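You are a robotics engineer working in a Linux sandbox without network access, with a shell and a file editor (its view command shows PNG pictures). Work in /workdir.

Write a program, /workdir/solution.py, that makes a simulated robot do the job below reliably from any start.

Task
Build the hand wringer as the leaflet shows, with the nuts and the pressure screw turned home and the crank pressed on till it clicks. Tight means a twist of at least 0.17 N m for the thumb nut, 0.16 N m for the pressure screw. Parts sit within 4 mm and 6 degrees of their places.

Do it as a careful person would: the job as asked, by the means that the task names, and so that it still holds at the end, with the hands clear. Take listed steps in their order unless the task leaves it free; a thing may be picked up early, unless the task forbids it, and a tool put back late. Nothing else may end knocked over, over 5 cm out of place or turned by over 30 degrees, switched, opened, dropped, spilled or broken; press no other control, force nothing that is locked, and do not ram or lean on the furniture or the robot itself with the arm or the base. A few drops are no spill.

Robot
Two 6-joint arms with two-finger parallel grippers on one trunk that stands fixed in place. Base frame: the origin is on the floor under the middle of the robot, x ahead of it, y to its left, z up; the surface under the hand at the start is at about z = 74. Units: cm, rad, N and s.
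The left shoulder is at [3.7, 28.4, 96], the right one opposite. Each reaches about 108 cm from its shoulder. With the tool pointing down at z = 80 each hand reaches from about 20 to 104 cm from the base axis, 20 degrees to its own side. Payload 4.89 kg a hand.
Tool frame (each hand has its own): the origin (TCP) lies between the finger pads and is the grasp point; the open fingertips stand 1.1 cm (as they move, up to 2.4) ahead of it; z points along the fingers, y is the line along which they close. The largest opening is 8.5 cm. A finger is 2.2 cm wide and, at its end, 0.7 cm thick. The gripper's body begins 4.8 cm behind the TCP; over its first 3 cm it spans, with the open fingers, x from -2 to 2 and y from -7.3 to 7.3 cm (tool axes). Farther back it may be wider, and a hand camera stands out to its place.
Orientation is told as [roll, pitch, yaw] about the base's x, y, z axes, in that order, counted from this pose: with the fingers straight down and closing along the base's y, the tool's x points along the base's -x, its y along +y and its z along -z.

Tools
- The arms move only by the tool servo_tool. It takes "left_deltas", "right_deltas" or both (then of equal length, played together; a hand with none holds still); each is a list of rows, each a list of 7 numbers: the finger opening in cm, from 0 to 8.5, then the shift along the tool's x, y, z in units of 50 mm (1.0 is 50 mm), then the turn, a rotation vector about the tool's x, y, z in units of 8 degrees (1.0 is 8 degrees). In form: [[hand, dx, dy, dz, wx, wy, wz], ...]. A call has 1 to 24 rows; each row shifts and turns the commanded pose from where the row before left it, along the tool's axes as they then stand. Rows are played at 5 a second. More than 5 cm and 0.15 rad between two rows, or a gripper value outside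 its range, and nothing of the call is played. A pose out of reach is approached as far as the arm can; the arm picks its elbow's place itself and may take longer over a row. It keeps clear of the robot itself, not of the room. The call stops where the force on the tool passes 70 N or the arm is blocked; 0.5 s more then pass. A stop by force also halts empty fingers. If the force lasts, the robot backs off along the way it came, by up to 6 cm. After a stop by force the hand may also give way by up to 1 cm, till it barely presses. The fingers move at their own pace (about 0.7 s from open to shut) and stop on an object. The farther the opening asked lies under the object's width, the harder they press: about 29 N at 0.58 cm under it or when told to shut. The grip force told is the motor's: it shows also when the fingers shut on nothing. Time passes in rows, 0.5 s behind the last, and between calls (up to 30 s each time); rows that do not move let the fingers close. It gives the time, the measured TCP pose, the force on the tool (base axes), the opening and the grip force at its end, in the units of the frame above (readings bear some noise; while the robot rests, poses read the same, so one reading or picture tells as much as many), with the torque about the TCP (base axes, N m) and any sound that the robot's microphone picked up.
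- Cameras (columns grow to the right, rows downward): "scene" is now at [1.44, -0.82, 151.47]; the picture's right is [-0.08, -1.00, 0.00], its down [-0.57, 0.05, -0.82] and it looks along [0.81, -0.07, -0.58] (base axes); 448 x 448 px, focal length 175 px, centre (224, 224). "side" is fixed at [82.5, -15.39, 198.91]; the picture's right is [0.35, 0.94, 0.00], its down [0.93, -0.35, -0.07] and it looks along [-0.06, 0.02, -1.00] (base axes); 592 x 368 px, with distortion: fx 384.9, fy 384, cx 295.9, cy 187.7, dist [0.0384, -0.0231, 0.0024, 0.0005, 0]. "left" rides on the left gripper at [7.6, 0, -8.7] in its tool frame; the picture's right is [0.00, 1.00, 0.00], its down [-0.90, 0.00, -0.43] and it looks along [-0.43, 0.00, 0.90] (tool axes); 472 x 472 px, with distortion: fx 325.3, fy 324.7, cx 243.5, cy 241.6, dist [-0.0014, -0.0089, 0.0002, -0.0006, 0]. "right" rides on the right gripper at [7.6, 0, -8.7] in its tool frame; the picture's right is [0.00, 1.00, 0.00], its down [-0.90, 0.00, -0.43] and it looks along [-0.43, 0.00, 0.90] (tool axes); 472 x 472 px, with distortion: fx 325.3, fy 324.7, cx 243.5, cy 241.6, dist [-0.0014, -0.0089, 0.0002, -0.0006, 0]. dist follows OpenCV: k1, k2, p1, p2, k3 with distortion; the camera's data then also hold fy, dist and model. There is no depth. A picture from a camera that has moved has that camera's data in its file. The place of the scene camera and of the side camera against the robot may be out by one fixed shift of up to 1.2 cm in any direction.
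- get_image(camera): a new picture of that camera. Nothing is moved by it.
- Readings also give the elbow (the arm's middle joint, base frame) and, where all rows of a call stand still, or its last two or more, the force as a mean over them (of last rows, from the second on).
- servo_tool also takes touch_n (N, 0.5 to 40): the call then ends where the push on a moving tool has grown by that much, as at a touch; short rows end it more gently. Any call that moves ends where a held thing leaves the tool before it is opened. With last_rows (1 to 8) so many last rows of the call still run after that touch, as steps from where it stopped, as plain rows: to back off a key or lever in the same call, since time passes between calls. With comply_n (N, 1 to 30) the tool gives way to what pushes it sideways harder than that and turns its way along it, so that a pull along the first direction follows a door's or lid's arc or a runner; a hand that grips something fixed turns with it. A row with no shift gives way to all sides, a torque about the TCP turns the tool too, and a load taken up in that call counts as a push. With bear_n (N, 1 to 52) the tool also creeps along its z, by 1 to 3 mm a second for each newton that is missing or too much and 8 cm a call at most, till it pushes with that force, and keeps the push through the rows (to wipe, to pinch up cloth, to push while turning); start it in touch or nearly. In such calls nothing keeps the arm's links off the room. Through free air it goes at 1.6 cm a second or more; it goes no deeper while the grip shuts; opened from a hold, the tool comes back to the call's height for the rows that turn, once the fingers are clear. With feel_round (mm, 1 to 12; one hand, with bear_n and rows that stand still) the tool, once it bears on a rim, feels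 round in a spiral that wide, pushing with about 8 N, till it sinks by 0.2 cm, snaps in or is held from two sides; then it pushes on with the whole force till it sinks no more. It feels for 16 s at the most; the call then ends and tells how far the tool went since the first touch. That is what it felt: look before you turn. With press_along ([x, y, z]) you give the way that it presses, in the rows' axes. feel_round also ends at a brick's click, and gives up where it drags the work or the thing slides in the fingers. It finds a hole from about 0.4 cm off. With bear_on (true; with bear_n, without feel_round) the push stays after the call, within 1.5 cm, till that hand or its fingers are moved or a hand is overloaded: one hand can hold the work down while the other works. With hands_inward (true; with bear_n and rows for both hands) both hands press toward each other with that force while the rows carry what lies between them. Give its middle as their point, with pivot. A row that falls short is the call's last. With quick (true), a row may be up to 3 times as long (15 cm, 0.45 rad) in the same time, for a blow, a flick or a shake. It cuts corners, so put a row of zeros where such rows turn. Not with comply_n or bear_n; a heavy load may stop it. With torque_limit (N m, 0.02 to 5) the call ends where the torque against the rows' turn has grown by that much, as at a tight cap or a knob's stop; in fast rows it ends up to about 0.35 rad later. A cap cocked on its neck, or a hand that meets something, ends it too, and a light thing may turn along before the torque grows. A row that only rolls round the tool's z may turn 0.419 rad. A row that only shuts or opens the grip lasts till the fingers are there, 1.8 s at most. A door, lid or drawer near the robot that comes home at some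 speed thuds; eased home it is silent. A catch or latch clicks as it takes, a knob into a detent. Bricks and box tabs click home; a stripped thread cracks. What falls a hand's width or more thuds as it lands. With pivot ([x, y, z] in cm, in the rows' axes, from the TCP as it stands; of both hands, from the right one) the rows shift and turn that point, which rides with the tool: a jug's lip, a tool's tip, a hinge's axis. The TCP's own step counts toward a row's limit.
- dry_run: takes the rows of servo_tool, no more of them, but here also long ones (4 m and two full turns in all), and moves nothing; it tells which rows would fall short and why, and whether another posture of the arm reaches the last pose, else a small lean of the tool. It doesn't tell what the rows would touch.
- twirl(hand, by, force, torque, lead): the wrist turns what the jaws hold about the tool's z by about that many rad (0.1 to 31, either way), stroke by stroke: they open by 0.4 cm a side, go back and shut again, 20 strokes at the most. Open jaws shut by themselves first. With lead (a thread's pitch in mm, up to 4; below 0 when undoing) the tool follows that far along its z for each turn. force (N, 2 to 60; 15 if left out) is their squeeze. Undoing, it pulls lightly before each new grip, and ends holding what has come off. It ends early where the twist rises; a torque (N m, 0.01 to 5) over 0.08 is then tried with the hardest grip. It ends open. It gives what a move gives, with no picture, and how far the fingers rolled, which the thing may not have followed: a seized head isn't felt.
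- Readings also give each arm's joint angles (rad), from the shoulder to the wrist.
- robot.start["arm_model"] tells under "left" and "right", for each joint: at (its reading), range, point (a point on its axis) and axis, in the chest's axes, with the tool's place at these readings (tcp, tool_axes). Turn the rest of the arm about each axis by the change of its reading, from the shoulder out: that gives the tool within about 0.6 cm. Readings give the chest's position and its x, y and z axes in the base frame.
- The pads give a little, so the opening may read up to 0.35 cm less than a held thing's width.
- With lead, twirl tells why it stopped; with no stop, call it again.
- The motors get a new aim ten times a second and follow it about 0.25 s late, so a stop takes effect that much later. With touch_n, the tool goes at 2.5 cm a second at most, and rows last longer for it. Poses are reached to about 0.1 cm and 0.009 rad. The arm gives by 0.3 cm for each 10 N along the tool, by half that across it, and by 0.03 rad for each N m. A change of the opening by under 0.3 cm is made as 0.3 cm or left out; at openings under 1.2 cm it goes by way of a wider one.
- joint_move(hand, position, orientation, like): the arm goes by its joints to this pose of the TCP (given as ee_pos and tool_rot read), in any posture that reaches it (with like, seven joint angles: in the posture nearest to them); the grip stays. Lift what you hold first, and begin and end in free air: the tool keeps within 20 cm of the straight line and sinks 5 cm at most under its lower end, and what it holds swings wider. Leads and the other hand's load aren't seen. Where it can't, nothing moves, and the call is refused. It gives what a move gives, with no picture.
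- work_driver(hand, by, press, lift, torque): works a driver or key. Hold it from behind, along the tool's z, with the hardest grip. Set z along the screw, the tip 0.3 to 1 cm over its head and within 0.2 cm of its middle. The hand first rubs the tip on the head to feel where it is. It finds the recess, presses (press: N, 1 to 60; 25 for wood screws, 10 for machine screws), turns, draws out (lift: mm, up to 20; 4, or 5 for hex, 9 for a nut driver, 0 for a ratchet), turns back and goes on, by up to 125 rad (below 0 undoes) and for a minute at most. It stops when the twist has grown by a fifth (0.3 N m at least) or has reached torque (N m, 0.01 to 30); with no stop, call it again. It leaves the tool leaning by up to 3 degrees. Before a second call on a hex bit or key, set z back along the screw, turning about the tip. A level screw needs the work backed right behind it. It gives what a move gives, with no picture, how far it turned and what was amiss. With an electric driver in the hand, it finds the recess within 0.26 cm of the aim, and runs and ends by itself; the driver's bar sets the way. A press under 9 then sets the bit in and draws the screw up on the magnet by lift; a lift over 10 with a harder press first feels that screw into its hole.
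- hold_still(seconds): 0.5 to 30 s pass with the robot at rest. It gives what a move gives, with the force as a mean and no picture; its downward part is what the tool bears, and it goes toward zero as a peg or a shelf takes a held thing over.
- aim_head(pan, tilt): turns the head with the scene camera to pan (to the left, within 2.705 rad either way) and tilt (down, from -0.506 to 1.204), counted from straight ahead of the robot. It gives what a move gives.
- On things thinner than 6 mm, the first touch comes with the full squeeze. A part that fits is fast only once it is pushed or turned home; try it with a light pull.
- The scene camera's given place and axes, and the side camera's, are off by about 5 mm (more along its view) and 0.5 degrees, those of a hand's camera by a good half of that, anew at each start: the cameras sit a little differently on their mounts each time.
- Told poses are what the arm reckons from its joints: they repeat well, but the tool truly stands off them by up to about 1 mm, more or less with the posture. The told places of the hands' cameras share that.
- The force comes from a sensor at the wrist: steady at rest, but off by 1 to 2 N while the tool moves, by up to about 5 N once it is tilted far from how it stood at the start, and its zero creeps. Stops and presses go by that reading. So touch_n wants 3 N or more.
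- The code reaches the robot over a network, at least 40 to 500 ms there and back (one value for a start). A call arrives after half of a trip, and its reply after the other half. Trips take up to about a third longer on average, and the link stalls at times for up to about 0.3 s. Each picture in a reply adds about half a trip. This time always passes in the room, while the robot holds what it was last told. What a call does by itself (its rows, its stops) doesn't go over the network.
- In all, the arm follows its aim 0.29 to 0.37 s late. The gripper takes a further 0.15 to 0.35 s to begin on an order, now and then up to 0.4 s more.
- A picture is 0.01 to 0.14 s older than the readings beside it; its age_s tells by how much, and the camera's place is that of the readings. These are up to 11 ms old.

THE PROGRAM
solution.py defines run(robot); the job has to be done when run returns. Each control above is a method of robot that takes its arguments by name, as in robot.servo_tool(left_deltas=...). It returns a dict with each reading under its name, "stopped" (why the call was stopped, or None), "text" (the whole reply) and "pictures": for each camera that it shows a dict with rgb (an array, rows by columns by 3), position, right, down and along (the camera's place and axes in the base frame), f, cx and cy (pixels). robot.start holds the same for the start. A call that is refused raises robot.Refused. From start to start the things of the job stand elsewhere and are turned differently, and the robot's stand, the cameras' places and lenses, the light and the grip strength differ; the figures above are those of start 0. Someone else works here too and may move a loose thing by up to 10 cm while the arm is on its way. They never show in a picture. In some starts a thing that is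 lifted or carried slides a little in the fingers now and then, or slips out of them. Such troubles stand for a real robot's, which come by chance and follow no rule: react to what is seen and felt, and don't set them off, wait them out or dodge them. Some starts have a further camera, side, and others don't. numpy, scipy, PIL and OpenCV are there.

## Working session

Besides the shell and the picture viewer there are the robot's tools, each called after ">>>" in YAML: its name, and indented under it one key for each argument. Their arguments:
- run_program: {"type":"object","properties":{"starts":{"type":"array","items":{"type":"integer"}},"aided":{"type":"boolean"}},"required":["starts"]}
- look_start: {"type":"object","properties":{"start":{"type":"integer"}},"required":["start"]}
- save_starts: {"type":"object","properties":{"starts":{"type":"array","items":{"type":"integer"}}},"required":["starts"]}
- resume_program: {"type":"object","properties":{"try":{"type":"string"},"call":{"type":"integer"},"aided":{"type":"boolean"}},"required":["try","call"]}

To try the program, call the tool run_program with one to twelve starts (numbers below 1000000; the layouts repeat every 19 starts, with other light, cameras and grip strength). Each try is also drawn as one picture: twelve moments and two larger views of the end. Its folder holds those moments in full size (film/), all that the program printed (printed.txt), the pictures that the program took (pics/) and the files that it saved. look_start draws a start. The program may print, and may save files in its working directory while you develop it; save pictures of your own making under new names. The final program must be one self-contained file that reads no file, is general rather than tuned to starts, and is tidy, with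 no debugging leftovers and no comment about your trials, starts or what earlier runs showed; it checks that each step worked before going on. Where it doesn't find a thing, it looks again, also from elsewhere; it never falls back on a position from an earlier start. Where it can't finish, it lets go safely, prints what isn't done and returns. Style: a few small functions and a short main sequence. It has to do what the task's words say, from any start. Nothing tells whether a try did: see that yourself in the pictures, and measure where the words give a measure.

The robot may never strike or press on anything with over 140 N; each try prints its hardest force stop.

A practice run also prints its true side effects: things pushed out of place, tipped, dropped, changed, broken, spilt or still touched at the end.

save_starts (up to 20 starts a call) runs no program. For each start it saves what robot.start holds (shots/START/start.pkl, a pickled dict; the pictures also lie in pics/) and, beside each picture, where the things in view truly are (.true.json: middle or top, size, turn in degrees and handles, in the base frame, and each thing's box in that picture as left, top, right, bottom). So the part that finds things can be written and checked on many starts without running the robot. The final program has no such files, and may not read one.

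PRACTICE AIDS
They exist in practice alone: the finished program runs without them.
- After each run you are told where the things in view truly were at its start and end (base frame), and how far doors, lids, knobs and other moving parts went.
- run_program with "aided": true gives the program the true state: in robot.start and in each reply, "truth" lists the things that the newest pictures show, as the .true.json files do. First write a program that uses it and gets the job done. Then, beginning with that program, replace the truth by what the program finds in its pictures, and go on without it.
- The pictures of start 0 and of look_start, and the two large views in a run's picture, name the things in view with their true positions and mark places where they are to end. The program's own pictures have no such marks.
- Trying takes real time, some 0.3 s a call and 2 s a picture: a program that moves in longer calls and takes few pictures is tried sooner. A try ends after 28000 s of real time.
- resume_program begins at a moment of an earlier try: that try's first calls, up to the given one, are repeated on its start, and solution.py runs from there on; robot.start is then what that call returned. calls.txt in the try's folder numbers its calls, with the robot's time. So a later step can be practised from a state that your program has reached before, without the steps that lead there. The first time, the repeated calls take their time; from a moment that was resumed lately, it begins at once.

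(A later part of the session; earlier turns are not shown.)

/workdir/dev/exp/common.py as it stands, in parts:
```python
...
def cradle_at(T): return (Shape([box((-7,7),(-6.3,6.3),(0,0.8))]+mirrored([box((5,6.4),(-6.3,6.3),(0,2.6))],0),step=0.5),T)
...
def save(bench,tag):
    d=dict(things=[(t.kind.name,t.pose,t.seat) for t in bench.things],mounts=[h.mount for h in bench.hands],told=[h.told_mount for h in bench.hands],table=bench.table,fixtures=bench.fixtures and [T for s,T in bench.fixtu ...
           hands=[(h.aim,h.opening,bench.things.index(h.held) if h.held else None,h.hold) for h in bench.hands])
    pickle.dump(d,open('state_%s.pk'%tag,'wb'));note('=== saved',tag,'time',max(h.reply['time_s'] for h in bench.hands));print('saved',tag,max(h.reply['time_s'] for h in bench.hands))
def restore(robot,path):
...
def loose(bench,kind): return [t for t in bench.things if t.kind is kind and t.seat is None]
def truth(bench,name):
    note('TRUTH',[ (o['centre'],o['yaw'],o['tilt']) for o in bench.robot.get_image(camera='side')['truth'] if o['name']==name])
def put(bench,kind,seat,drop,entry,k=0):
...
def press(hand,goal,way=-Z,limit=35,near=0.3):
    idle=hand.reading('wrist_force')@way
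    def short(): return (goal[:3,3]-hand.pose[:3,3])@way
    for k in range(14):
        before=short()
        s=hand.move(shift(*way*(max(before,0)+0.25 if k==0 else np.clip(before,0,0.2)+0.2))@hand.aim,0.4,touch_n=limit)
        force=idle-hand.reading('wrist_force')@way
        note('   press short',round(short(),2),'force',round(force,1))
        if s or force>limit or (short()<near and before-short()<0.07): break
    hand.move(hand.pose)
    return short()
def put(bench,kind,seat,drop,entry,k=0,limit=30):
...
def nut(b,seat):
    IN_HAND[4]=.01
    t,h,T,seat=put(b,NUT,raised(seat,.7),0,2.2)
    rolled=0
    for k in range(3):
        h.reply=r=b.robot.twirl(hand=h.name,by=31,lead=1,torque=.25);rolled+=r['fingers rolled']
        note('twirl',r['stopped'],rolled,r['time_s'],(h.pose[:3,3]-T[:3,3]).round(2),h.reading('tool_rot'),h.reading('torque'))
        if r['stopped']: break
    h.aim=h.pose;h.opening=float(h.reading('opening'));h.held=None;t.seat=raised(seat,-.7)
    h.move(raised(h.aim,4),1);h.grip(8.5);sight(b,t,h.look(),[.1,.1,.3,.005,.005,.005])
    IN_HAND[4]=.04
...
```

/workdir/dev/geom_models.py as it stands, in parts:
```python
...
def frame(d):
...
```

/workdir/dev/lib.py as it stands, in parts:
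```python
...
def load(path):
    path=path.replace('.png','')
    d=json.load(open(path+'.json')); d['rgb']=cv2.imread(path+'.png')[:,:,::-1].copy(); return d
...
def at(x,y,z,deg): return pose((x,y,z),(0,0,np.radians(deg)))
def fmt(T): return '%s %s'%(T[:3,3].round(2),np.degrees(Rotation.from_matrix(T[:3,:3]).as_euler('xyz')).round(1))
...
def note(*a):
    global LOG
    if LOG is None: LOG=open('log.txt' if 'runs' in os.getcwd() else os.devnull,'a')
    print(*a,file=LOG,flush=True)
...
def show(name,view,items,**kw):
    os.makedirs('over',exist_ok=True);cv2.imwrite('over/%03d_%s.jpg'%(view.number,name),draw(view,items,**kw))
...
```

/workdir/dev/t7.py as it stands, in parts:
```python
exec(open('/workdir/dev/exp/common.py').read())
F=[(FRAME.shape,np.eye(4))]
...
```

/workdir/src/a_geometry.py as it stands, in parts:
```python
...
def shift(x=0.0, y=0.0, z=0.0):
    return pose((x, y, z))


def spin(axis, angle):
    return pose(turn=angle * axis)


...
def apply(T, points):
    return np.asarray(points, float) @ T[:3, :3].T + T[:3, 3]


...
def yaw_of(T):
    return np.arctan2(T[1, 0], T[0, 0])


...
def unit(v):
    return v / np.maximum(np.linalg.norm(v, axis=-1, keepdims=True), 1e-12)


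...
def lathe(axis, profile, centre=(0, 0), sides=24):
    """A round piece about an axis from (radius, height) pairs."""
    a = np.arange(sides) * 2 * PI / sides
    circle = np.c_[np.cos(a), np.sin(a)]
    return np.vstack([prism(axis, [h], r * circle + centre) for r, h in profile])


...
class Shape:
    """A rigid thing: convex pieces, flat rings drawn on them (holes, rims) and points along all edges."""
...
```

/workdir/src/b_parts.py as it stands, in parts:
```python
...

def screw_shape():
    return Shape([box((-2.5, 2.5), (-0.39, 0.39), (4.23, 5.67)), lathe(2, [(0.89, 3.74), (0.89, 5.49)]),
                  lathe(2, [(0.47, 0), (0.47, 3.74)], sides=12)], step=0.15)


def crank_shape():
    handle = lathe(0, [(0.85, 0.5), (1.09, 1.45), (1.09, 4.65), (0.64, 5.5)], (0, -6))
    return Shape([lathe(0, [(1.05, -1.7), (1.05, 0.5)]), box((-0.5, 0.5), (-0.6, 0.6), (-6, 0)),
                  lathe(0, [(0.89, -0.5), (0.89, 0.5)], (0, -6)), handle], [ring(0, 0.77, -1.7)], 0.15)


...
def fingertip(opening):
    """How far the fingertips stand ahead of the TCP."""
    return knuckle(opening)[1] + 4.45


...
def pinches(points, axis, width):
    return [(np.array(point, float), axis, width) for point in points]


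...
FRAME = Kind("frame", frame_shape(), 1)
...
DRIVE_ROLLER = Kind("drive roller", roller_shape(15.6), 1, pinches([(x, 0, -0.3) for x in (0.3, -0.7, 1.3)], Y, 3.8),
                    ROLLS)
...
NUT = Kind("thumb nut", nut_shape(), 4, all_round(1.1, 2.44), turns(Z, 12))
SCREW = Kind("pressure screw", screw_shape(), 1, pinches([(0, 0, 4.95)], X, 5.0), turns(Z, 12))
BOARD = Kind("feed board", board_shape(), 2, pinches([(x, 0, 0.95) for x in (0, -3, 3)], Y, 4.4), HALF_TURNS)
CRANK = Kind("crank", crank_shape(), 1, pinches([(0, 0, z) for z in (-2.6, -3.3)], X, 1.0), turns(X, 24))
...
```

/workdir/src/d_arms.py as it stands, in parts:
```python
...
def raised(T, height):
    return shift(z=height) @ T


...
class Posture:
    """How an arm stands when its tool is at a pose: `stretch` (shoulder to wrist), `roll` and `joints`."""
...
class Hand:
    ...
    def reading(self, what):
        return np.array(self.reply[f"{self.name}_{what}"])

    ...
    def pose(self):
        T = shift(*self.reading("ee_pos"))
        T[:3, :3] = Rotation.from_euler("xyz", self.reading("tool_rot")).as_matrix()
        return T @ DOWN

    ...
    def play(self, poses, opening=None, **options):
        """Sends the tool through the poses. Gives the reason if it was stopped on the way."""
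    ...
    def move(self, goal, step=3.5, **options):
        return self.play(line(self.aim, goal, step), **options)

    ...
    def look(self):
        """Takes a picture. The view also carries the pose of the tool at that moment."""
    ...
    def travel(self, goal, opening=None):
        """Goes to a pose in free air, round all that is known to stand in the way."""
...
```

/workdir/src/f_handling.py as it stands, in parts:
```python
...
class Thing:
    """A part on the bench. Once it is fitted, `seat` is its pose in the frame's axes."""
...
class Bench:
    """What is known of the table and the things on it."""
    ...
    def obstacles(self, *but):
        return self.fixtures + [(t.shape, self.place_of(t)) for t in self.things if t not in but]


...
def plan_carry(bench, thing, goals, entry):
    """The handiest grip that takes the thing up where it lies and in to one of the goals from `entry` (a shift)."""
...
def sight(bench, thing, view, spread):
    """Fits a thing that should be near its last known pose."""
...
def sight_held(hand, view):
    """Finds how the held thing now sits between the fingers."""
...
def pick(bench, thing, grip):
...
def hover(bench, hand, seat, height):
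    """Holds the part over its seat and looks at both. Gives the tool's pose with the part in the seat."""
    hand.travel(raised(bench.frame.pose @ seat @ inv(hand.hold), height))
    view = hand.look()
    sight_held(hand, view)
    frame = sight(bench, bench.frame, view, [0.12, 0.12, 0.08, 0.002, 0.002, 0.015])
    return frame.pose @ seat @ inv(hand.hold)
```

View /workdir/dev/tmp/a.jpg

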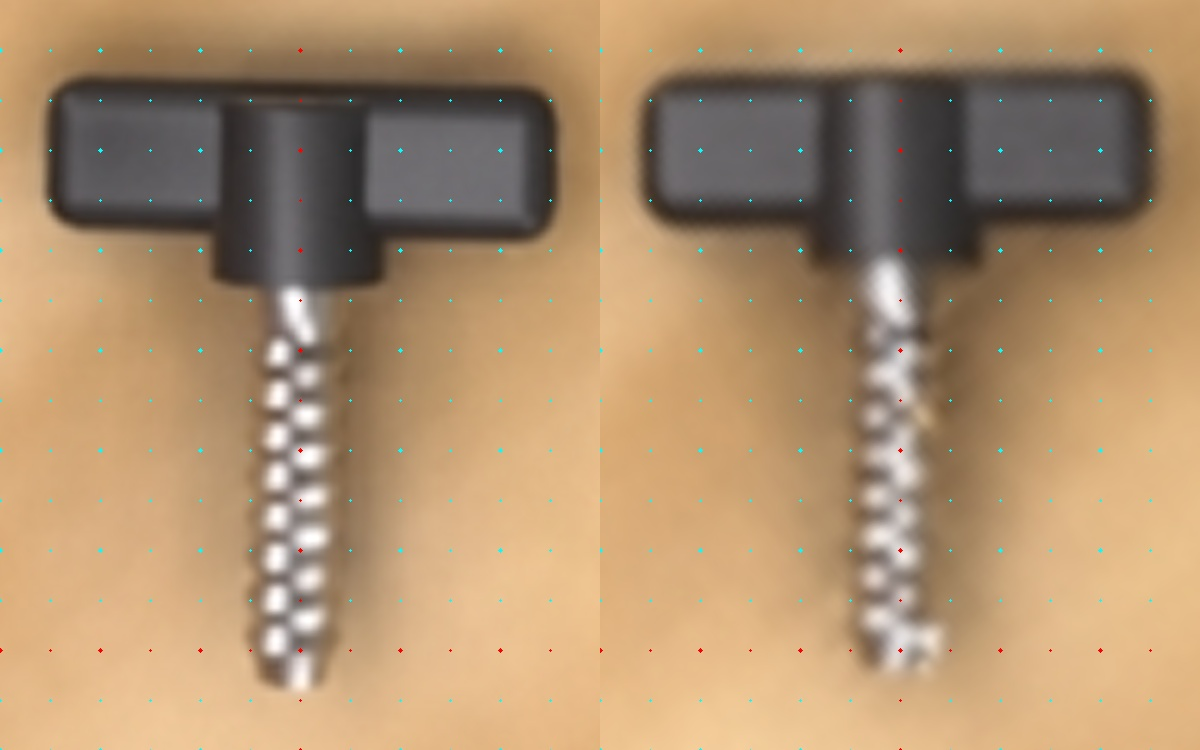

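```bash
cd /workdir && python3 - <<'EOF'
s=open('src/b_parts.py').read()
i=s.index('def screw_shape');j=s.index('def crank_shape')
s=s[:i]+'''def screw_shape():
    bar = np.vstack([box((-x, x), (-y, y), (5.21 - z, 5.21 + z))
                     for x, y, z in ((2.5, 0.16, 0.5), (2.26, 0.4, 0.5), (2.26, 0.16, 0.74))])
    return Shape([bar, lathe(2, [(0.88, 4.02), (0.88, 5.78)]),
                  lathe(2, [(0.28, 0), (0.43, 0.25), (0.43, 4.02)], sides=16)], step=0.15)


'''+s[j:]
s=s.replace('pinches([(0, 0, 4.95)], X, 5.0)','pinches([(0, 0, 3.0)], X, 0.9)')
open('src/b_parts.py','w').write(s)
EOF
cat >> dev/exp/common.py <<'EOF'
def screw_at(): return at(51.02,-16.72,74.87,38)@spin(X,PI/2)@shift(z=-.27)
def board(b,s):
    for th in .24,.28,.32:
        seat=shift(0,s*(6.2+2.1-.15),8.3)@spin(X,-s*th)@shift(y=-s*2.1)
        if plan_carry(b,loose(b,BOARD)[0],[b.frame.pose@seat@S for S in BOARD.alike],1.8*Z): break
    note('tilt',th)
    t,h,T,seat=put(b,BOARD,seat,0,1.8)
    assert h.pose[2,3]-T[2,3]<.35
    t.seat=shift(0,s*6.2,8.25);h.held=None;h.grip(5.0);h.move(h.aim@shift(z=-4),1);h.grip(6);sight(b,t,h.look(),[.1,.1,.3,.05,.02,.02]);truth(b,'feed board')
EOF
cat > solution.py <<'EOF'
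exec(open('/workdir/dev/exp/common.py').read())
def screw(b):
    IN_HAND[:]=[0.06, 0.04, 0.06, 0.01, 0.015, 0.05]
    t,h,T,seat=put(b,SCREW,shift(z=20.2),0,2.0)
    for dx in .3,-.3:
        if h.pose[2,3]-T[2,3]<.7: break
        d=unit(T[:3,0]*(1,1,0))*dx
        h.move(raised(h.aim,1));h.move(shift(*d)@raised(T,1.8));s=h.move(shift(*d)@raised(T,-.2),.15,touch_n=4);note('again',dx,bool(s),(h.pose[:3,3]-T[:3,3]).round(2))
    v=h.look();sight_held(h,v)
    assert h.pose[2,3]-T[2,3]<.7
    t.pose=h.pose@h.hold;h.held=None;h.grip(2);h.move(h.aim@shift(z=-4),1);h.grip(6.6);t.seat=inv(b.frame.pose)@t.pose
    f=sight(b,t,h.look(),[.1,.1,.2,.05,.05,.1]);t.seat=inv(b.frame.pose)@f.pose
    assert f.score>.3
    yaw=yaw_of(f.pose)
    opts=[pose(apply(f.pose,(0,0,5.2)),(yaw+q)*Z)@DOWN@shift(z=0.6-fingertip(5)) for q in (PI/2,-PI/2)]
    G=min(opts,key=lambda G:Posture(h.side,G).roll if Posture(h.side,G).sound else 9)
    h.travel(raised(G,3),6.6);f=sight(b,t,h.look(),[.1,.1,.2,.05,.05,.1]);h.move(G,.5,touch_n=5);print(h.grip(4))
    z0=h.pose[2,3]
    for k in range(18):
        for j in range(2):
            s=h.play([h.aim@spin(Z,PI/2*q/12)@shift(z=.1*q/12) for q in range(1,13)],torque_limit=.12)
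            note('wind',k,j,round(h.pose[2,3]-z0,2),h.reading('tool_rot')[2],h.reading('wrist_force'),h.reading('torque'),h.reading('opening'),s)
            if s or abs(h.reading('torque')[2])>.1: break
        else:
            h.grip(6.4);h.play([h.aim@spin(Z,-PI*q/8) for q in range(1,9)])
            if k%3==2:
                t.seat=raised(t.seat,-.6);f=sight(b,t,h.look(),[.05,.05,.5,.005,.005,.1]);t.seat=inv(b.frame.pose)@f.pose
            h.grip(4);continue
        break
    for k in range(25):
        h.play([h.aim@spin(Z,.04)]*3);note('tight',h.reading('tool_rot')[2],h.reading('torque'),h.reading('opening'))
        if abs(h.reading('torque')[2])>.25: break
    h.grip(6.6);h.move(raised(h.aim,3),1);f=sight(b,t,h.look(),[.05,.05,.5,.005,.005,.3]);t.seat=inv(b.frame.pose)@f.pose
def crank(b):
    t=loose(b,CRANK)[0];note('=====crank')
    for x in 15.3,15.8,16.3:
        p=plan_carry(b,t,[b.frame.pose@shift(x,0,8.8)@S for S in CRANK.alike],b.frame.pose[:3,0]*(18-x))
        if p: break
    grip,goal=p;h=grip.hand;rel=inv(b.frame.pose)@goal;note('plan',x,h.name,grip.lean,fmt(rel),fmt(goal@grip.tool))
    pick(b,t,grip);out=b.frame.pose[:3,0]
    h.travel(shift(*out*(18.3-x))@goal@inv(h.hold));v=h.look();sight_held(h,v)
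    f=Fit([(v,FRAME.shape)],b.frame.pose,b.frame.pose,[0.12, 0.12, 0.08, 0.002, 0.002, 0.004],b.obstacles(b.frame)+[(t.shape,t.pose)]);note('frame',f.step.round(3),f.score,f.evidence)
    show('crankhover',v,[(t.shape,t.pose),(DRIVE_ROLLER.shape,f.pose@shift(z=8.8)),(FRAME.shape,f.pose)],crop=False,size=900)
    T=f.pose@rel@inv(h.hold)
    h.move(shift(*out*(17.8-x))@T,1);s=h.move(T,.15,touch_n=4);note('touch',bool(s),'origin x',x+(h.pose[:3,3]-T[:3,3])@out)
    for k in range(12):
        h.play([shift(*-out*.25)@h.aim]*3);note('push',round(x+(h.pose[:3,3]-T[:3,3])@out,2),h.reading('wrist_force'),h.reading('torque'),h.reading('opening'),h.reply.get('heard'))
        if h.reply.get('heard') or h.reading('wrist_force')@out>32: break
    h.move(h.pose);v=h.look();sight_held(h,v);truth(b,'wringer frame')
def run(robot):
    b=restore(robot,'/workdir/runs/018_start1/state_12.pk')
    b.things+=[Thing(SCREW,screw_at()),Thing(CRANK,at(64.6,-16.02,75.09,18.2)@spin(X,-PI/2))]
    try:
        screw(b);save(b,'13');board(b,1);board(b,-1);save(b,'14');crank(b);save(b,'15')
    except Exception:
        traceback.print_exc(file=sys.stdout)
EOF
python3 - <<'EOF'
exec(open('/workdir/dev/exp/common.py').read())
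class R: pass
d=pickle.load(open('runs/018_start1/state_12.pk','rb'));K={k.name:k for k in globals().values() if isinstance(k,Kind)}
r=R();r.start=pickle.load(open('shots/1/start.pkl','rb'));b=Bench(r)
for n,T,s in d['things']:
    b.things.append(Thing(K[n],T));b.things[-1].seat=s
b.frame=b.things[0];b.fixtures=[cradle_at(T) for T in d['fixtures']]
b.things+=[Thing(SCREW,screw_at()),Thing(CRANK,at(64.6,-16.02,75.09,18.2)@spin(X,-PI/2))]
t=b.things[-2];p=plan_carry(b,t,[b.frame.pose@shift(z=20.2)@S for S in SCREW.alike],2*Z);print(p and (p[0].hand.name,p[0].lean,fmt(p[1]@p[0].tool)));t.seat=shift(z=18)
for s in 1,-1:
  for th in .2,.24,.28,.32:
    seat=shift(0,s*(6.2+2.1-.15),8.3)@spin(X,-s*th)@shift(y=-s*2.1)
    t0=time.time();p=plan_carry(b,loose(b,BOARD)[0],[b.frame.pose@seat@S for S in BOARD.alike],1.8*Z);print(s,th,p and (p[0].hand.name,p[0].lean,fmt(p[1]@p[0].tool)),round(time.time()-t0,1))
  loose(b,BOARD)[0].seat=shift(0,s*6.2,8.25)
t=b.things[-1]
for x in 15.3,15.8,16.3,16.8:
    t0=time.time();p=plan_carry(b,t,[b.frame.pose@shift(x,0,8.8)@S for S in CRANK.alike],b.frame.pose[:3,0]*(18-x));print(x,p and (p[0].hand.name,p[0].lean,fmt(inv(b.frame.pose)@p[1]),fmt(p[1]@p[0].tool)),round(time.time()-t0,1))
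EOF
```

```text
('right', 0.6, '[66.94  1.41 98.13] [-180.    55.6 -148.3]')
1 0.2 None 0.6
1 0.24 ('right', -0.2, '[75.36 -0.68 85.26] [166.   11.1 -91.1]') 0.3
1 0.28 ('right', -0.4, '[75.42  2.05 85.4 ] [162.7  22.  -95. ]') 0.1
1 0.32 ('right', -0.4, '[75.54  2.06 85.44] [160.2  21.7 -95.9]') 0.1
-1 0.2 None 0.9
-1 0.24 ('right', 0, '[61.79  5.2  85.09] [-166.2    0.   -88.3]') 0.5
-1 0.28 ('right', 0.2, '[61.71  2.48 85.32] [-163.6  -11.   -91.5]') 0.1
-1 0.32 ('right', 0, '[61.65  2.2  85.2 ] [-161.7    0.   -88.3]') 0.1
15.3 ('right', -0.6, '[15.3  0.   8.8] [-90.   0.   0.]', '[ 64.77 -13.02  84.64] [-180.    34.4 -178.3]') 0.5
15.8 ('right', -0.4, '[15.8 -0.   8.8] [-75.   0.   0.]', '[ 65.4  -13.5   83.78] [-180.    37.9 -178.3]') 0.5
16.3 ('right', -0.6, '[16.3  0.   8.8] [-75.   0.   0.]', '[ 65.15 -14.01  83.67] [-180.    49.4 -178.3]') 0.2
16.8 ('right', -0.2, '[16.8  0.   8.8] [-60.   0.   0.]', '[ 65.61 -14.49  82.91] [-180.    41.5 -178.3]') 0.2
```

>>> resume_program:
  try: "runs/018_start1"
  call: 485
  aided: true

```text
start 1: the program ran to its end; ended at 1715 s after 81 calls; force stops 0; side effects: wr board1 is still touched; picture: runs/020_start1/film.png
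truly, at the start (base frame, cm): wringer frame middle [68.6, 2.4, 84.9], turned -88.0 degrees; drip pan middle [48.8, -28.8, 74.9], turned 6.0 degrees; bronze bearing middle [46.5, 15.3, 74.9], turned -83.0 degrees; bronze bearing middle [43.5, -18.8, 74.9], turned -106.0 degrees; middle bearing middle [50.5, -10.5, 75.9], turned -165.0 degrees; middle bearing middle [49.5, 9.3, 75.9], turned -81.0 degrees; top bearing middle [42.2, 4.1, 75.1], turned -89.0 degrees; top bearing middle [43.4, -11.9, 75.1], turned -109.0 degrees; drive roller middle [59.1, 22.0, 76.7], turned 90.0 degrees; top roller middle [57.8, 29.0, 76.7], turned -90.0 degrees; leaf spring middle [59.7, 54.5, 75.6], turned 139.0 degrees; thrust cup middle [83.4, -35.8, 74.7], turned 169.0 degrees; top bridge middle [57.2, 38.8, 75.0], turned 1.0 degrees; feed board middle [56.9, -36.7, 74.5], turned -1.0 degrees; feed board middle [64.4, -49.0, 74.5], turned 4.0 degrees; thumb nut middle [39.7, 14.5, 74.7], turned -106.0 degrees
truly, at the end (base frame, cm): wringer frame middle [68.6, 2.4, 84.9], turned -88.0 degrees; drip pan middle [68.7, 2.3, 76.5], turned 92.0 degrees; middle bearing middle [68.9, -8.8, 84.7], turned 92.0 degrees; drive roller middle [68.5, 1.1, 82.8], turned 2.0 degrees; top roller middle [68.6, 2.4, 86.6], turned -178.0 degrees; leaf spring middle [68.5, 2.4, 90.0], turned 92.0 degrees; top bridge middle [68.5, 2.4, 94.2], turned -88.0 degrees; feed board middle [56.9, -36.8, 78.5], turned -1.0 degrees; feed board middle [64.4, -49.0, 74.5], turned 4.0 degrees; thumb nut middle [65.9, 13.5, 95.1], turned -118.0 degrees; thumb nut middle [70.7, 13.6, 95.1], turned 124.0 degrees; thumb nut middle [71.4, -8.8, 95.1], turned -91.0 degrees; thumb nut middle [66.5, -8.9, 95.1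], turned -1.0 degrees; pressure screw middle [68.5, 2.4, 95.4], turned 145.0 degrees; crank handle middle [67.5, -18.2, 75.1], turned -72.0 degrees; screw stand middle [72.3, -28.0, 75.2], turned -90.0 degrees
5.29
saved 13 1695.5
Traceback (most recent call last):
  File "solution.py", line 54, in run
    screw(b);save(b,'13');board(b,1);board(b,-1);save(b,'14');crank(b);save(b,'15')
                          ~~~~~^^^^^
  File "<string>", line 197, in board
  File "<string>", line 184, in put
  File "/workdir/src/f_handling.py", line 136, in hover
    hand.travel(raised(bench.frame.pose @ seat @ inv(hand.hold), height))
    ~~~~~~~~~~~^^^^^^^^^^^^^^^^^^^^^^^^^^^^^^^^^^^^^^^^^^^^^^^^^^^^^^^^^^
  File "/workdir/src/d_arms.py", line 179, in travel
    raise Trouble(f"the {self.name} hand finds no clear way")
<run_path>.Trouble: the right hand finds no clear way
```

```bash
cd /workdir; grep -E "=====|^wind|^tight|^again|stop |^sight|^held|^plan|^tilt|TRUTH|^push|^touch|^frame|heard" runs/020_start1/log.txt | sed 's/  */ /g' | cut -c1-170
```

```text
===== pressure screw
plan right 0.6 [ 53.27 -19.6 76.76] [-180. -34.4 128. ] [66.94 1.41 98.13] [-180. 55.6 -148.3]
sight pressure screw [ 0.015 0.053 0.003 -0. -0. -0.005] 0.44 108 [ 50.87 -16.45 74.87] [90. -0. 37.7]
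held pressure screw [ 0.092 -0.045 0.055 0.002 0.002 0. ] 0.3 47
sight frame [-0.025 0.006 -0.059 0. 0.001 -0.001] 0.64 82 [68.53 2.41 73.94] [ -0. 0. -88.4]
stop False at [-0.06 0.02 -0.26]
held pressure screw [ 0.041 -0.026 0.036 0.002 0.001 -0.014] 0.2 52
sight pressure screw [-0.067 -0.004 0.07 0.035 -0.05 0.099] 0.48 101 [68.4 2.45 93.96] [ -3.5 -0.3 127.8]
sight pressure screw [-0.017 -0.016 0.075 -0.033 0.053 0.035] 0.32 116 [68.38 2.43 94.03] [ 1.000e-01 -7.000e-01 1.297e+02]
wind 0 0 -0.08 -0.913 [ 6.6 14.6 1.1] [ 0.32 -0.15 0.07] 5.29 None
wind 0 1 -0.17 -2.483 [16.5 12. 0.4] [ 0.22 -0.38 0.03] 5.2 None
wind 1 0 -0.42 -0.913 [ 5.7 14. 0.2] [ 0.55 -0.03 0.07] 5.2 None
wind 1 1 -0.47 -2.485 [18.8 13.3 0.1] [ 0.22 -0.43 0.03] 5.2 None
wind 2 0 -0.66 -0.909 [ 5.6 14.3 0.5] [ 0.16 -0.09 0.08] 5.2 None
wind 2 1 -0.73 -2.491 [18.4 13.8 0.5] [ 0.15 -0.55 0.03] 5.2 None
sight pressure screw [ 0.013 0.01 0.53 -0.001 0.002 0.009] 0.25 147 [68.41 2.46 93.89] [ -3.4 -0.3 128.3]
wind 3 0 -0.87 -0.909 [ 4.4 13.2 -0.1] [ 0.31 -0.15 0.06] 5.2 None
wind 3 1 -0.93 -2.489 [18.6 14.1 0.3] [ 0.28 -0.44 0.04] 5.2 None
wind 4 0 -1.11 -0.913 [ 4.9 14. 0.7] [ 0.06 -0.1 0.07] 5.2 None
wind 4 1 -1.2 -2.489 [19.1 14.1 0.2] [ 0.14 -0.52 0.04] 5.2 None
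wind 5 0 -1.38 -0.911 [ 4.3 14.2 0.1] [ 0.58 -0.15 0.08] 5.2 None
wind 5 1 -1.46 -2.487 [19.1 13.7 0.2] [ 0.16 -0.55 0.04] 5.2 None
sight pressure screw [ 0.043 0.01 -0.064 -0.001 0.003 -0.009] 0.28 145 [68.45 2.47 93.22] [ -3.2 -0.4 127.8]
wind 6 0 -1.6 -0.913 [ 2.9 12.8 0.9] [0.45 0. 0.08] 5.2 None
wind 6 1 -1.69 -2.487 [19.7 14.7 0.4] [ 0.19 -0.46 0.05] 5.2 None
wind 7 0 -1.85 -0.913 [ 4.9 13.6 0.2] [ 0.61 -0.07 0.08] 5.2 None
wind 7 1 -1.93 -2.154 [ 4.2 0.6 -0.3] [ 0.06 0.1 -0.22] 5.2 stopped in row 11 (right hand): the torque grew by the amount asked; the commanded pose is now the measured on
tight -2.175 [0.09 0.08 0.26] 5.2
sight pressure screw [-0.009 0.057 -1.163 -0.002 -0. 0.248] 0.31 111 [68.44 2.53 92.06] [ -3.1 -0.3 142. ]
tilt 0.24
===== feed board
plan right -0.2 [ 53.58 -36.66 76.54] [-180. 11.5 179.4] [75.36 -0.68 85.26] [166. 11.1 -91.1]
sight feed board [-0.058 -0.074 -0.058 0. 0. -0.006] 0.78 162 [ 56.8 -36.76 73.94] [ 0. 0. -0.9]
```

```bash
cd /workdir
cat >> dev/exp/common.py <<'EOF'
def board(b,s):
    t=loose(b,BOARD)[0];note('===== board')
    for th in .24,.28,.32:
        seat=shift(0,s*(6.2+2.1-.15),8.3)@spin(X,-s*th)@shift(y=-s*2.1)
        p=plan_carry(b,t,[b.frame.pose@seat@S for S in BOARD.alike],1.8*Z)
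        if p: break
    grip,goal=p;h=grip.hand;rel=inv(b.frame.pose)@goal;note('plan',th,h.name,grip.lean,fmt(goal@grip.tool))
    pick(b,t,grip)
    off=shift(0,s*2,0)
    T=hover(b,h,off@rel,3);T=shift(*-b.frame.pose[:3,1]*s*2)@T
    h.move(raised(T,1.8),1)
    s2=h.move(raised(T,-0.3),0.15,touch_n=4);note('stop',bool(s2),'at',(h.pose[:3,3]-T[:3,3]).round(2));truth(b,'feed board')
    assert h.pose[2,3]-T[2,3]<.35
    t.seat=shift(0,s*6.2,8.25);h.held=None;h.grip(5.0);h.move(h.aim@shift(z=-4),1);h.grip(6);sight(b,t,h.look(),[.1,.1,.3,.05,.02,.02]);truth(b,'feed board')
EOF
python3 - <<'EOF'
s=open('solution.py').read()
s=s.replace("screw(b);save(b,'13');board","b.things[-2].seat=shift(z=18.43);board")
open('solution.py','w').write(s)
EOF
```

```text
(no output)
```

>>> resume_program:
  try: "runs/018_start1"
  call: 485
  aided: true

```text
start 1: the program ran to its end; ended at 1663 s after 71 calls; force stops 0; side effects: wr crank is still touched; picture: runs/021_start1/film.png
truly, at the start (base frame, cm): wringer frame middle [68.6, 2.4, 84.9], turned -88.0 degrees; drip pan middle [48.8, -28.8, 74.9], turned 6.0 degrees; bronze bearing middle [46.5, 15.3, 74.9], turned -83.0 degrees; bronze bearing middle [43.5, -18.8, 74.9], turned -106.0 degrees; middle bearing middle [50.5, -10.5, 75.9], turned -165.0 degrees; middle bearing middle [49.5, 9.3, 75.9], turned -81.0 degrees; top bearing middle [42.2, 4.1, 75.1], turned -89.0 degrees; top bearing middle [43.4, -11.9, 75.1], turned -109.0 degrees; drive roller middle [59.1, 22.0, 76.7], turned 90.0 degrees; top roller middle [57.8, 29.0, 76.7], turned -90.0 degrees; leaf spring middle [59.7, 54.5, 75.6], turned 139.0 degrees; thrust cup middle [83.4, -35.8, 74.7], turned 169.0 degrees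; top bridge middle [57.2, 38.8, 75.0], turned 1.0 degrees; feed board middle [56.9, -36.7, 74.5], turned -1.0 degrees; feed board middle [64.4, -49.0, 74.5], turned 4.0 degrees; thumb nut middle [39.7, 14.5, 74.7], turned -106.0 degrees
truly, at the end (base frame, cm): wringer frame middle [68.6, 2.4, 84.9], turned -88.0 degrees; drip pan middle [68.7, 2.4, 76.5], turned 92.0 degrees; bronze bearing middle [69.0, -8.8, 81.9], turned -88.0 degrees; middle bearing middle [69.0, -8.8, 84.7], turned 92.0 degrees; drive roller middle [68.6, 1.3, 82.8], turned 2.0 degrees; top roller middle [68.6, 2.5, 86.6], turned -178.0 degrees; leaf spring middle [68.5, 2.4, 90.0], turned 92.0 degrees; top bridge middle [68.5, 2.4, 94.2], turned -88.0 degrees; feed board middle [74.7, 2.6, 82.8], turned 91.0 degrees; feed board middle [62.6, 2.2, 82.8], turned 92.0 degrees; thumb nut middle [65.9, 13.5, 95.1], turned -118.0 degrees; thumb nut middle [70.8, 13.6, 95.1], turned 124.0 degrees; thumb nut middle [71.4, -8.7, 95.1], turned -91.0 degrees; thumb nut middle [66.5, -8.9, 95.1], turned -1.0 degrees; pressure screw middle [52.9, -18.8, 74.9], turned 38.0 degrees; crank handle middle [66.1, -15.0, 82.8], turned -178.0 degrees
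saved 14 1611.5
saved 15 1661.9
```

```bash
cd /workdir; grep -E "=====|^wind|^tight|^again|stop |^sight|^held|^plan|^tilt|TRUTH|^push|^touch|^frame|heard" runs/021_start1/log.txt | sed 's/  */ /g' | cut -c1-170
```

```text
===== board
plan 0.24 right -0.2 [75.36 -0.68 85.26] [166. 11.1 -91.1]
sight feed board [-0.079 -0.068 -0.059 0. 0. -0.006] 0.78 162 [ 56.78 -36.76 73.94] [ 0. 0. -0.9]
held feed board [-0.046 -0.032 0.041 -0.002 0.002 0.002] 0.6 190
sight frame [ 0.008 0.043 -0.013 -0.003 -0. -0.001] 0.61 117 [68.56 2.44 73.99] [ 0. -0.2 -88.4]
stop True at [0.03 0.05 0.19]
TRUTH [([74.9, 2.6, 83.6], 92.0, 13), ([64.4, -49.0, 74.5], 4.0, 0)]
sight feed board [-0.104 0.068 -0.076 -0.004 -0.019 -0.005] 0.67 246 [74.64 2.65 82.17] [ 1.1 -0.3 -88.6]
TRUTH [([74.7, 2.6, 82.8], 91.0, 0), ([64.4, -49.0, 74.5], 4.0, 0)]
===== board
plan 0.24 right 0 [61.79 5.2 85.09] [-166.2 0. -88.3]
sight feed board [ 0.209 -0.013 -0.031 -0. -0. -0.008] 0.85 122 [ 64.21 -49.01 73.97] [-0. -0. 3.6]
held feed board [-0.094 0.052 0.037 -0.003 -0.002 -0.004] 0.52 134
sight frame [ 0.085 0.038 0.017 0. 0. -0. ] 0.39 10 [68.63 2.44 74.02] [ -0. 0. -88.3]
stop True at [-0.04 -0.06 -0.05]
TRUTH [([74.7, 2.6, 82.8], 91.0, 0), ([62.4, 2.2, 83.4], 92.0, 14)]
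sight feed board [ 0.112 0.005 0.007 0.002 0.013 -0.002] 0.56 204 [62.46 2.22 82.26] [ -0.8 0.1 -88.4]
TRUTH [([74.7, 2.6, 82.8], 91.0, 0), ([62.6, 2.2, 82.8], 92.0, 0)]
=====crank
plan 15.3 right -0.6 [15.3 0. 8.8] [-90. 0. 0.] [ 64.77 -13.02 84.64] [-180. 34.4 -178.3]
sight crank [ 0.128 0.076 -0.01 -0. -0. -0.001] 0.52 126 [ 64.73 -15.94 75.08] [-90. -0. 18.1]
held crank [-0.083 0.005 -0.033 -0.003 -0.024 0.007] 0.48 117
frame [-0.013 0.063 0.009 0.001 0.001 -0.006] 0.4005767301668048 276.06874717470146
touch True origin x 17.233771877547667
push 17.07 [-0.7 -1.9 -1.4] [-0.07 -0.13 -0.18] 1.0 None
push 16.89 [-1. -4.2 -0.7] [-0.05 -0.23 -0.23] 1.0 None
push 16.69 [-2.2 -7.7 0.2] [-0.16 -0.17 -0.4 ] 1.0 None
push 16.21 [-0.6 -0.4 1.1] [-0.02 -0.29 -0.13] 1.0 None
push 16.06 [-1.6 -1.8 0.8] [-0.06 -0.29 -0.19] 1.0 None
push 15.8 [-0.1 -1.8 1.3] [-0.01 -0.27 -0.14] 1.0 None
push 15.58 [-0.4 -5.3 1.7] [-0.07 -0.35 -0.09] 1.0 None
push 15.53 [ 0.1 -9.2 1.8] [-0.07 -0.31 -0.26] 1.0 None
push 15.44 [ -1.9 -13.8 3.3] [-0.16 -0.36 -0.44] 1.0 None
 1659.6 r 3 rows at [ 64.69 -12.99 84.79] err [-0.01 -0.59 0.19] F [ -2.4 -17.5 4.7] T [-0.29 -0.39 -0.44] open 1.00/0.00 grip 32 {'heard': 'snap'}
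push 15.32 [ -2.4 -17.5 4.7] [-0.29 -0.39 -0.44] 1.0 snap
held crank [-0.011 -0.02 -0.032 -0.011 -0.02 -0.003] 0.5 117
TRUTH [([68.6, 2.4, 84.9], -88.0, 0)]
```

```bash
cd /workdir
python3 - <<'EOF'
s=open('solution.py').read()
s=s.replace("board(b,1);board(b,-1);save(b,'14');","")
s=s.replace("for S in CRANK.alike]","for S in [spin(X,-.9)]]")
s=s.replace("    h.move(h.pose);v=h.look();sight_held(h,v);truth(b,'wringer frame')","""    h.move(h.pose);h.held=None;h.grip(1.8);truth(b,'crank handle');h.move(h.aim@shift(z=-6),1);h.grip(8.5)
    for k in range(3):
        print([(o['name'],o['centre'],o['yaw'],o['tilt']) for o in b.robot.get_image(camera='right')['truth'] if o['name'][:5] in('crank','drive')]);b.robot.hold_still(seconds=3)""")
open('solution.py','w').write(s)
EOF
```

```text
(no output)
```

>>> resume_program:
  try: "runs/018_start1"
  call: 485
  aided: true

```text
start 1: the program ran to its end; ended at 1582 s after 29 calls; force stops 0; side effects: none; picture: runs/022_start1/film.png
truly, at the start (base frame, cm): wringer frame middle [68.6, 2.4, 84.9], turned -88.0 degrees; drip pan middle [48.8, -28.8, 74.9], turned 6.0 degrees; bronze bearing middle [46.5, 15.3, 74.9], turned -83.0 degrees; bronze bearing middle [43.5, -18.8, 74.9], turned -106.0 degrees; middle bearing middle [50.5, -10.5, 75.9], turned -165.0 degrees; middle bearing middle [49.5, 9.3, 75.9], turned -81.0 degrees; top bearing middle [42.2, 4.1, 75.1], turned -89.0 degrees; top bearing middle [43.4, -11.9, 75.1], turned -109.0 degrees; drive roller middle [59.1, 22.0, 76.7], turned 90.0 degrees; top roller middle [57.8, 29.0, 76.7], turned -90.0 degrees; leaf spring middle [59.7, 54.5, 75.6], turned 139.0 degrees; thrust cup middle [83.4, -35.8, 74.7], turned 169.0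 degrees; top bridge middle [57.2, 38.8, 75.0], turned 1.0 degrees; feed board middle [56.9, -36.7, 74.5], turned -1.0 degrees; feed board middle [64.4, -49.0, 74.5], turned 4.0 degrees; thumb nut middle [39.7, 14.5, 74.7], turned -106.0 degrees
truly, at the end (base frame, cm): wringer frame middle [68.6, 2.4, 84.9], turned -88.0 degrees; drip pan middle [68.7, 2.4, 76.5], turned 92.0 degrees; bronze bearing middle [69.0, -8.8, 81.9], turned -88.0 degrees; middle bearing middle [69.0, -8.8, 84.7], turned 92.0 degrees; top bearing middle [69.0, -8.8, 87.8], turned -88.0 degrees; drive roller middle [68.7, 1.3, 82.8], turned 2.0 degrees; top roller middle [68.6, 2.5, 86.6], turned -178.0 degrees; leaf spring middle [68.5, 2.4, 90.0], turned 92.0 degrees; top bridge middle [68.5, 2.4, 94.2], turned -88.0 degrees; feed board middle [56.9, -36.7, 74.5], turned -1.0 degrees; feed board middle [64.4, -49.0, 74.5], turned 4.0 degrees; thumb nut middle [65.9, 13.5, 95.1], turned -118.0 degrees; thumb nut middle [70.8, 13.6, 95.1], turned 124.0 degrees; thumb nut middle [71.4, -8.7, 95.1], turned -91.0 degrees; thumb nut middle [66.5, -8.9, 95.1], turned -1.0 degrees; pressure screw middle [52.9, -18.8, 74.9], turned 38.0 degrees
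[('drive roller', [68.7, 1.3, 82.8], 2.0, 90)]
[('drive roller', [68.7, 1.3, 82.8], 2.0, 90)]
[('drive roller', [68.7, 1.3, 82.8], 2.0, 90)]
saved 15 1569.4
```

```bash
cd /workdir; grep -E "=====|^wind|^tight|^again|stop |^sight|^held|^plan|^tilt|TRUTH|^push|^touch|^frame|heard" runs/022_start1/log.txt | sed 's/  */ /g' | cut -c1-170; ls runs/002_start0/pics runs/003_start1/pics | head -30
```

```text
=====crank
plan 15.8 right 0 [15.8 -0. 8.8] [-51.6 0. 0. ] [ 65.41 -13.5 82.04] [-180. 38.4 -178.3]
sight crank [ 0.164 0.142 0.006 -0. -0.001 0.001] 0.57 104 [ 64.76 -15.88 75.1 ] [-90. -0. 18.3]
held crank [-0.027 0.046 0.01 0.007 -0.004 0.009] 0.55 116
frame [-0.003 0.013 0.016 -0.001 0.001 -0.005] 0.3834835796489523 271.07666413114725
touch False origin x 15.846250082537283
push 15.66 [-0.2 -2.6 -2.6] [-0.08 -0.19 -0.26] 1.0 None
push 15.57 [-0.5 -5.8 -2.3] [-0.07 -0.22 -0.26] 1.0 None
push 15.5 [ -0.4 -11.9 -3.3] [-0.03 -0.22 -0.37] 1.0 None
 1561.3 r 3 rows at [ 65.21 -13.09 82.01] err [-0.07 -0.62 -0.04] F [ -1.4 -17.5 -1.6] T [-0.09 -0.27 -0.4 ] open 1.00/0.00 grip 32 {'heard': 'snap'}
push 15.41 [ -1.4 -17.5 -1.6] [-0.09 -0.27 -0.4 ] 1.0 snap
TRUTH []
runs/002_start0/pics:
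000_left.json
000_left.png
000_right.json
000_right.png
000_scene.json
000_scene.png
000_side.json
000_side.png
002_left.json
002_left.png
004_left.json
004_left.png
007_left.json
007_left.png
009_left.json
009_left.png
010_side.json
010_side.png

runs/003_start1/pics:
000_left.json
000_left.png
000_right.json
000_right.png
000_scene.json
000_scene.png
000_side.json
000_side.png
003_left.json
```

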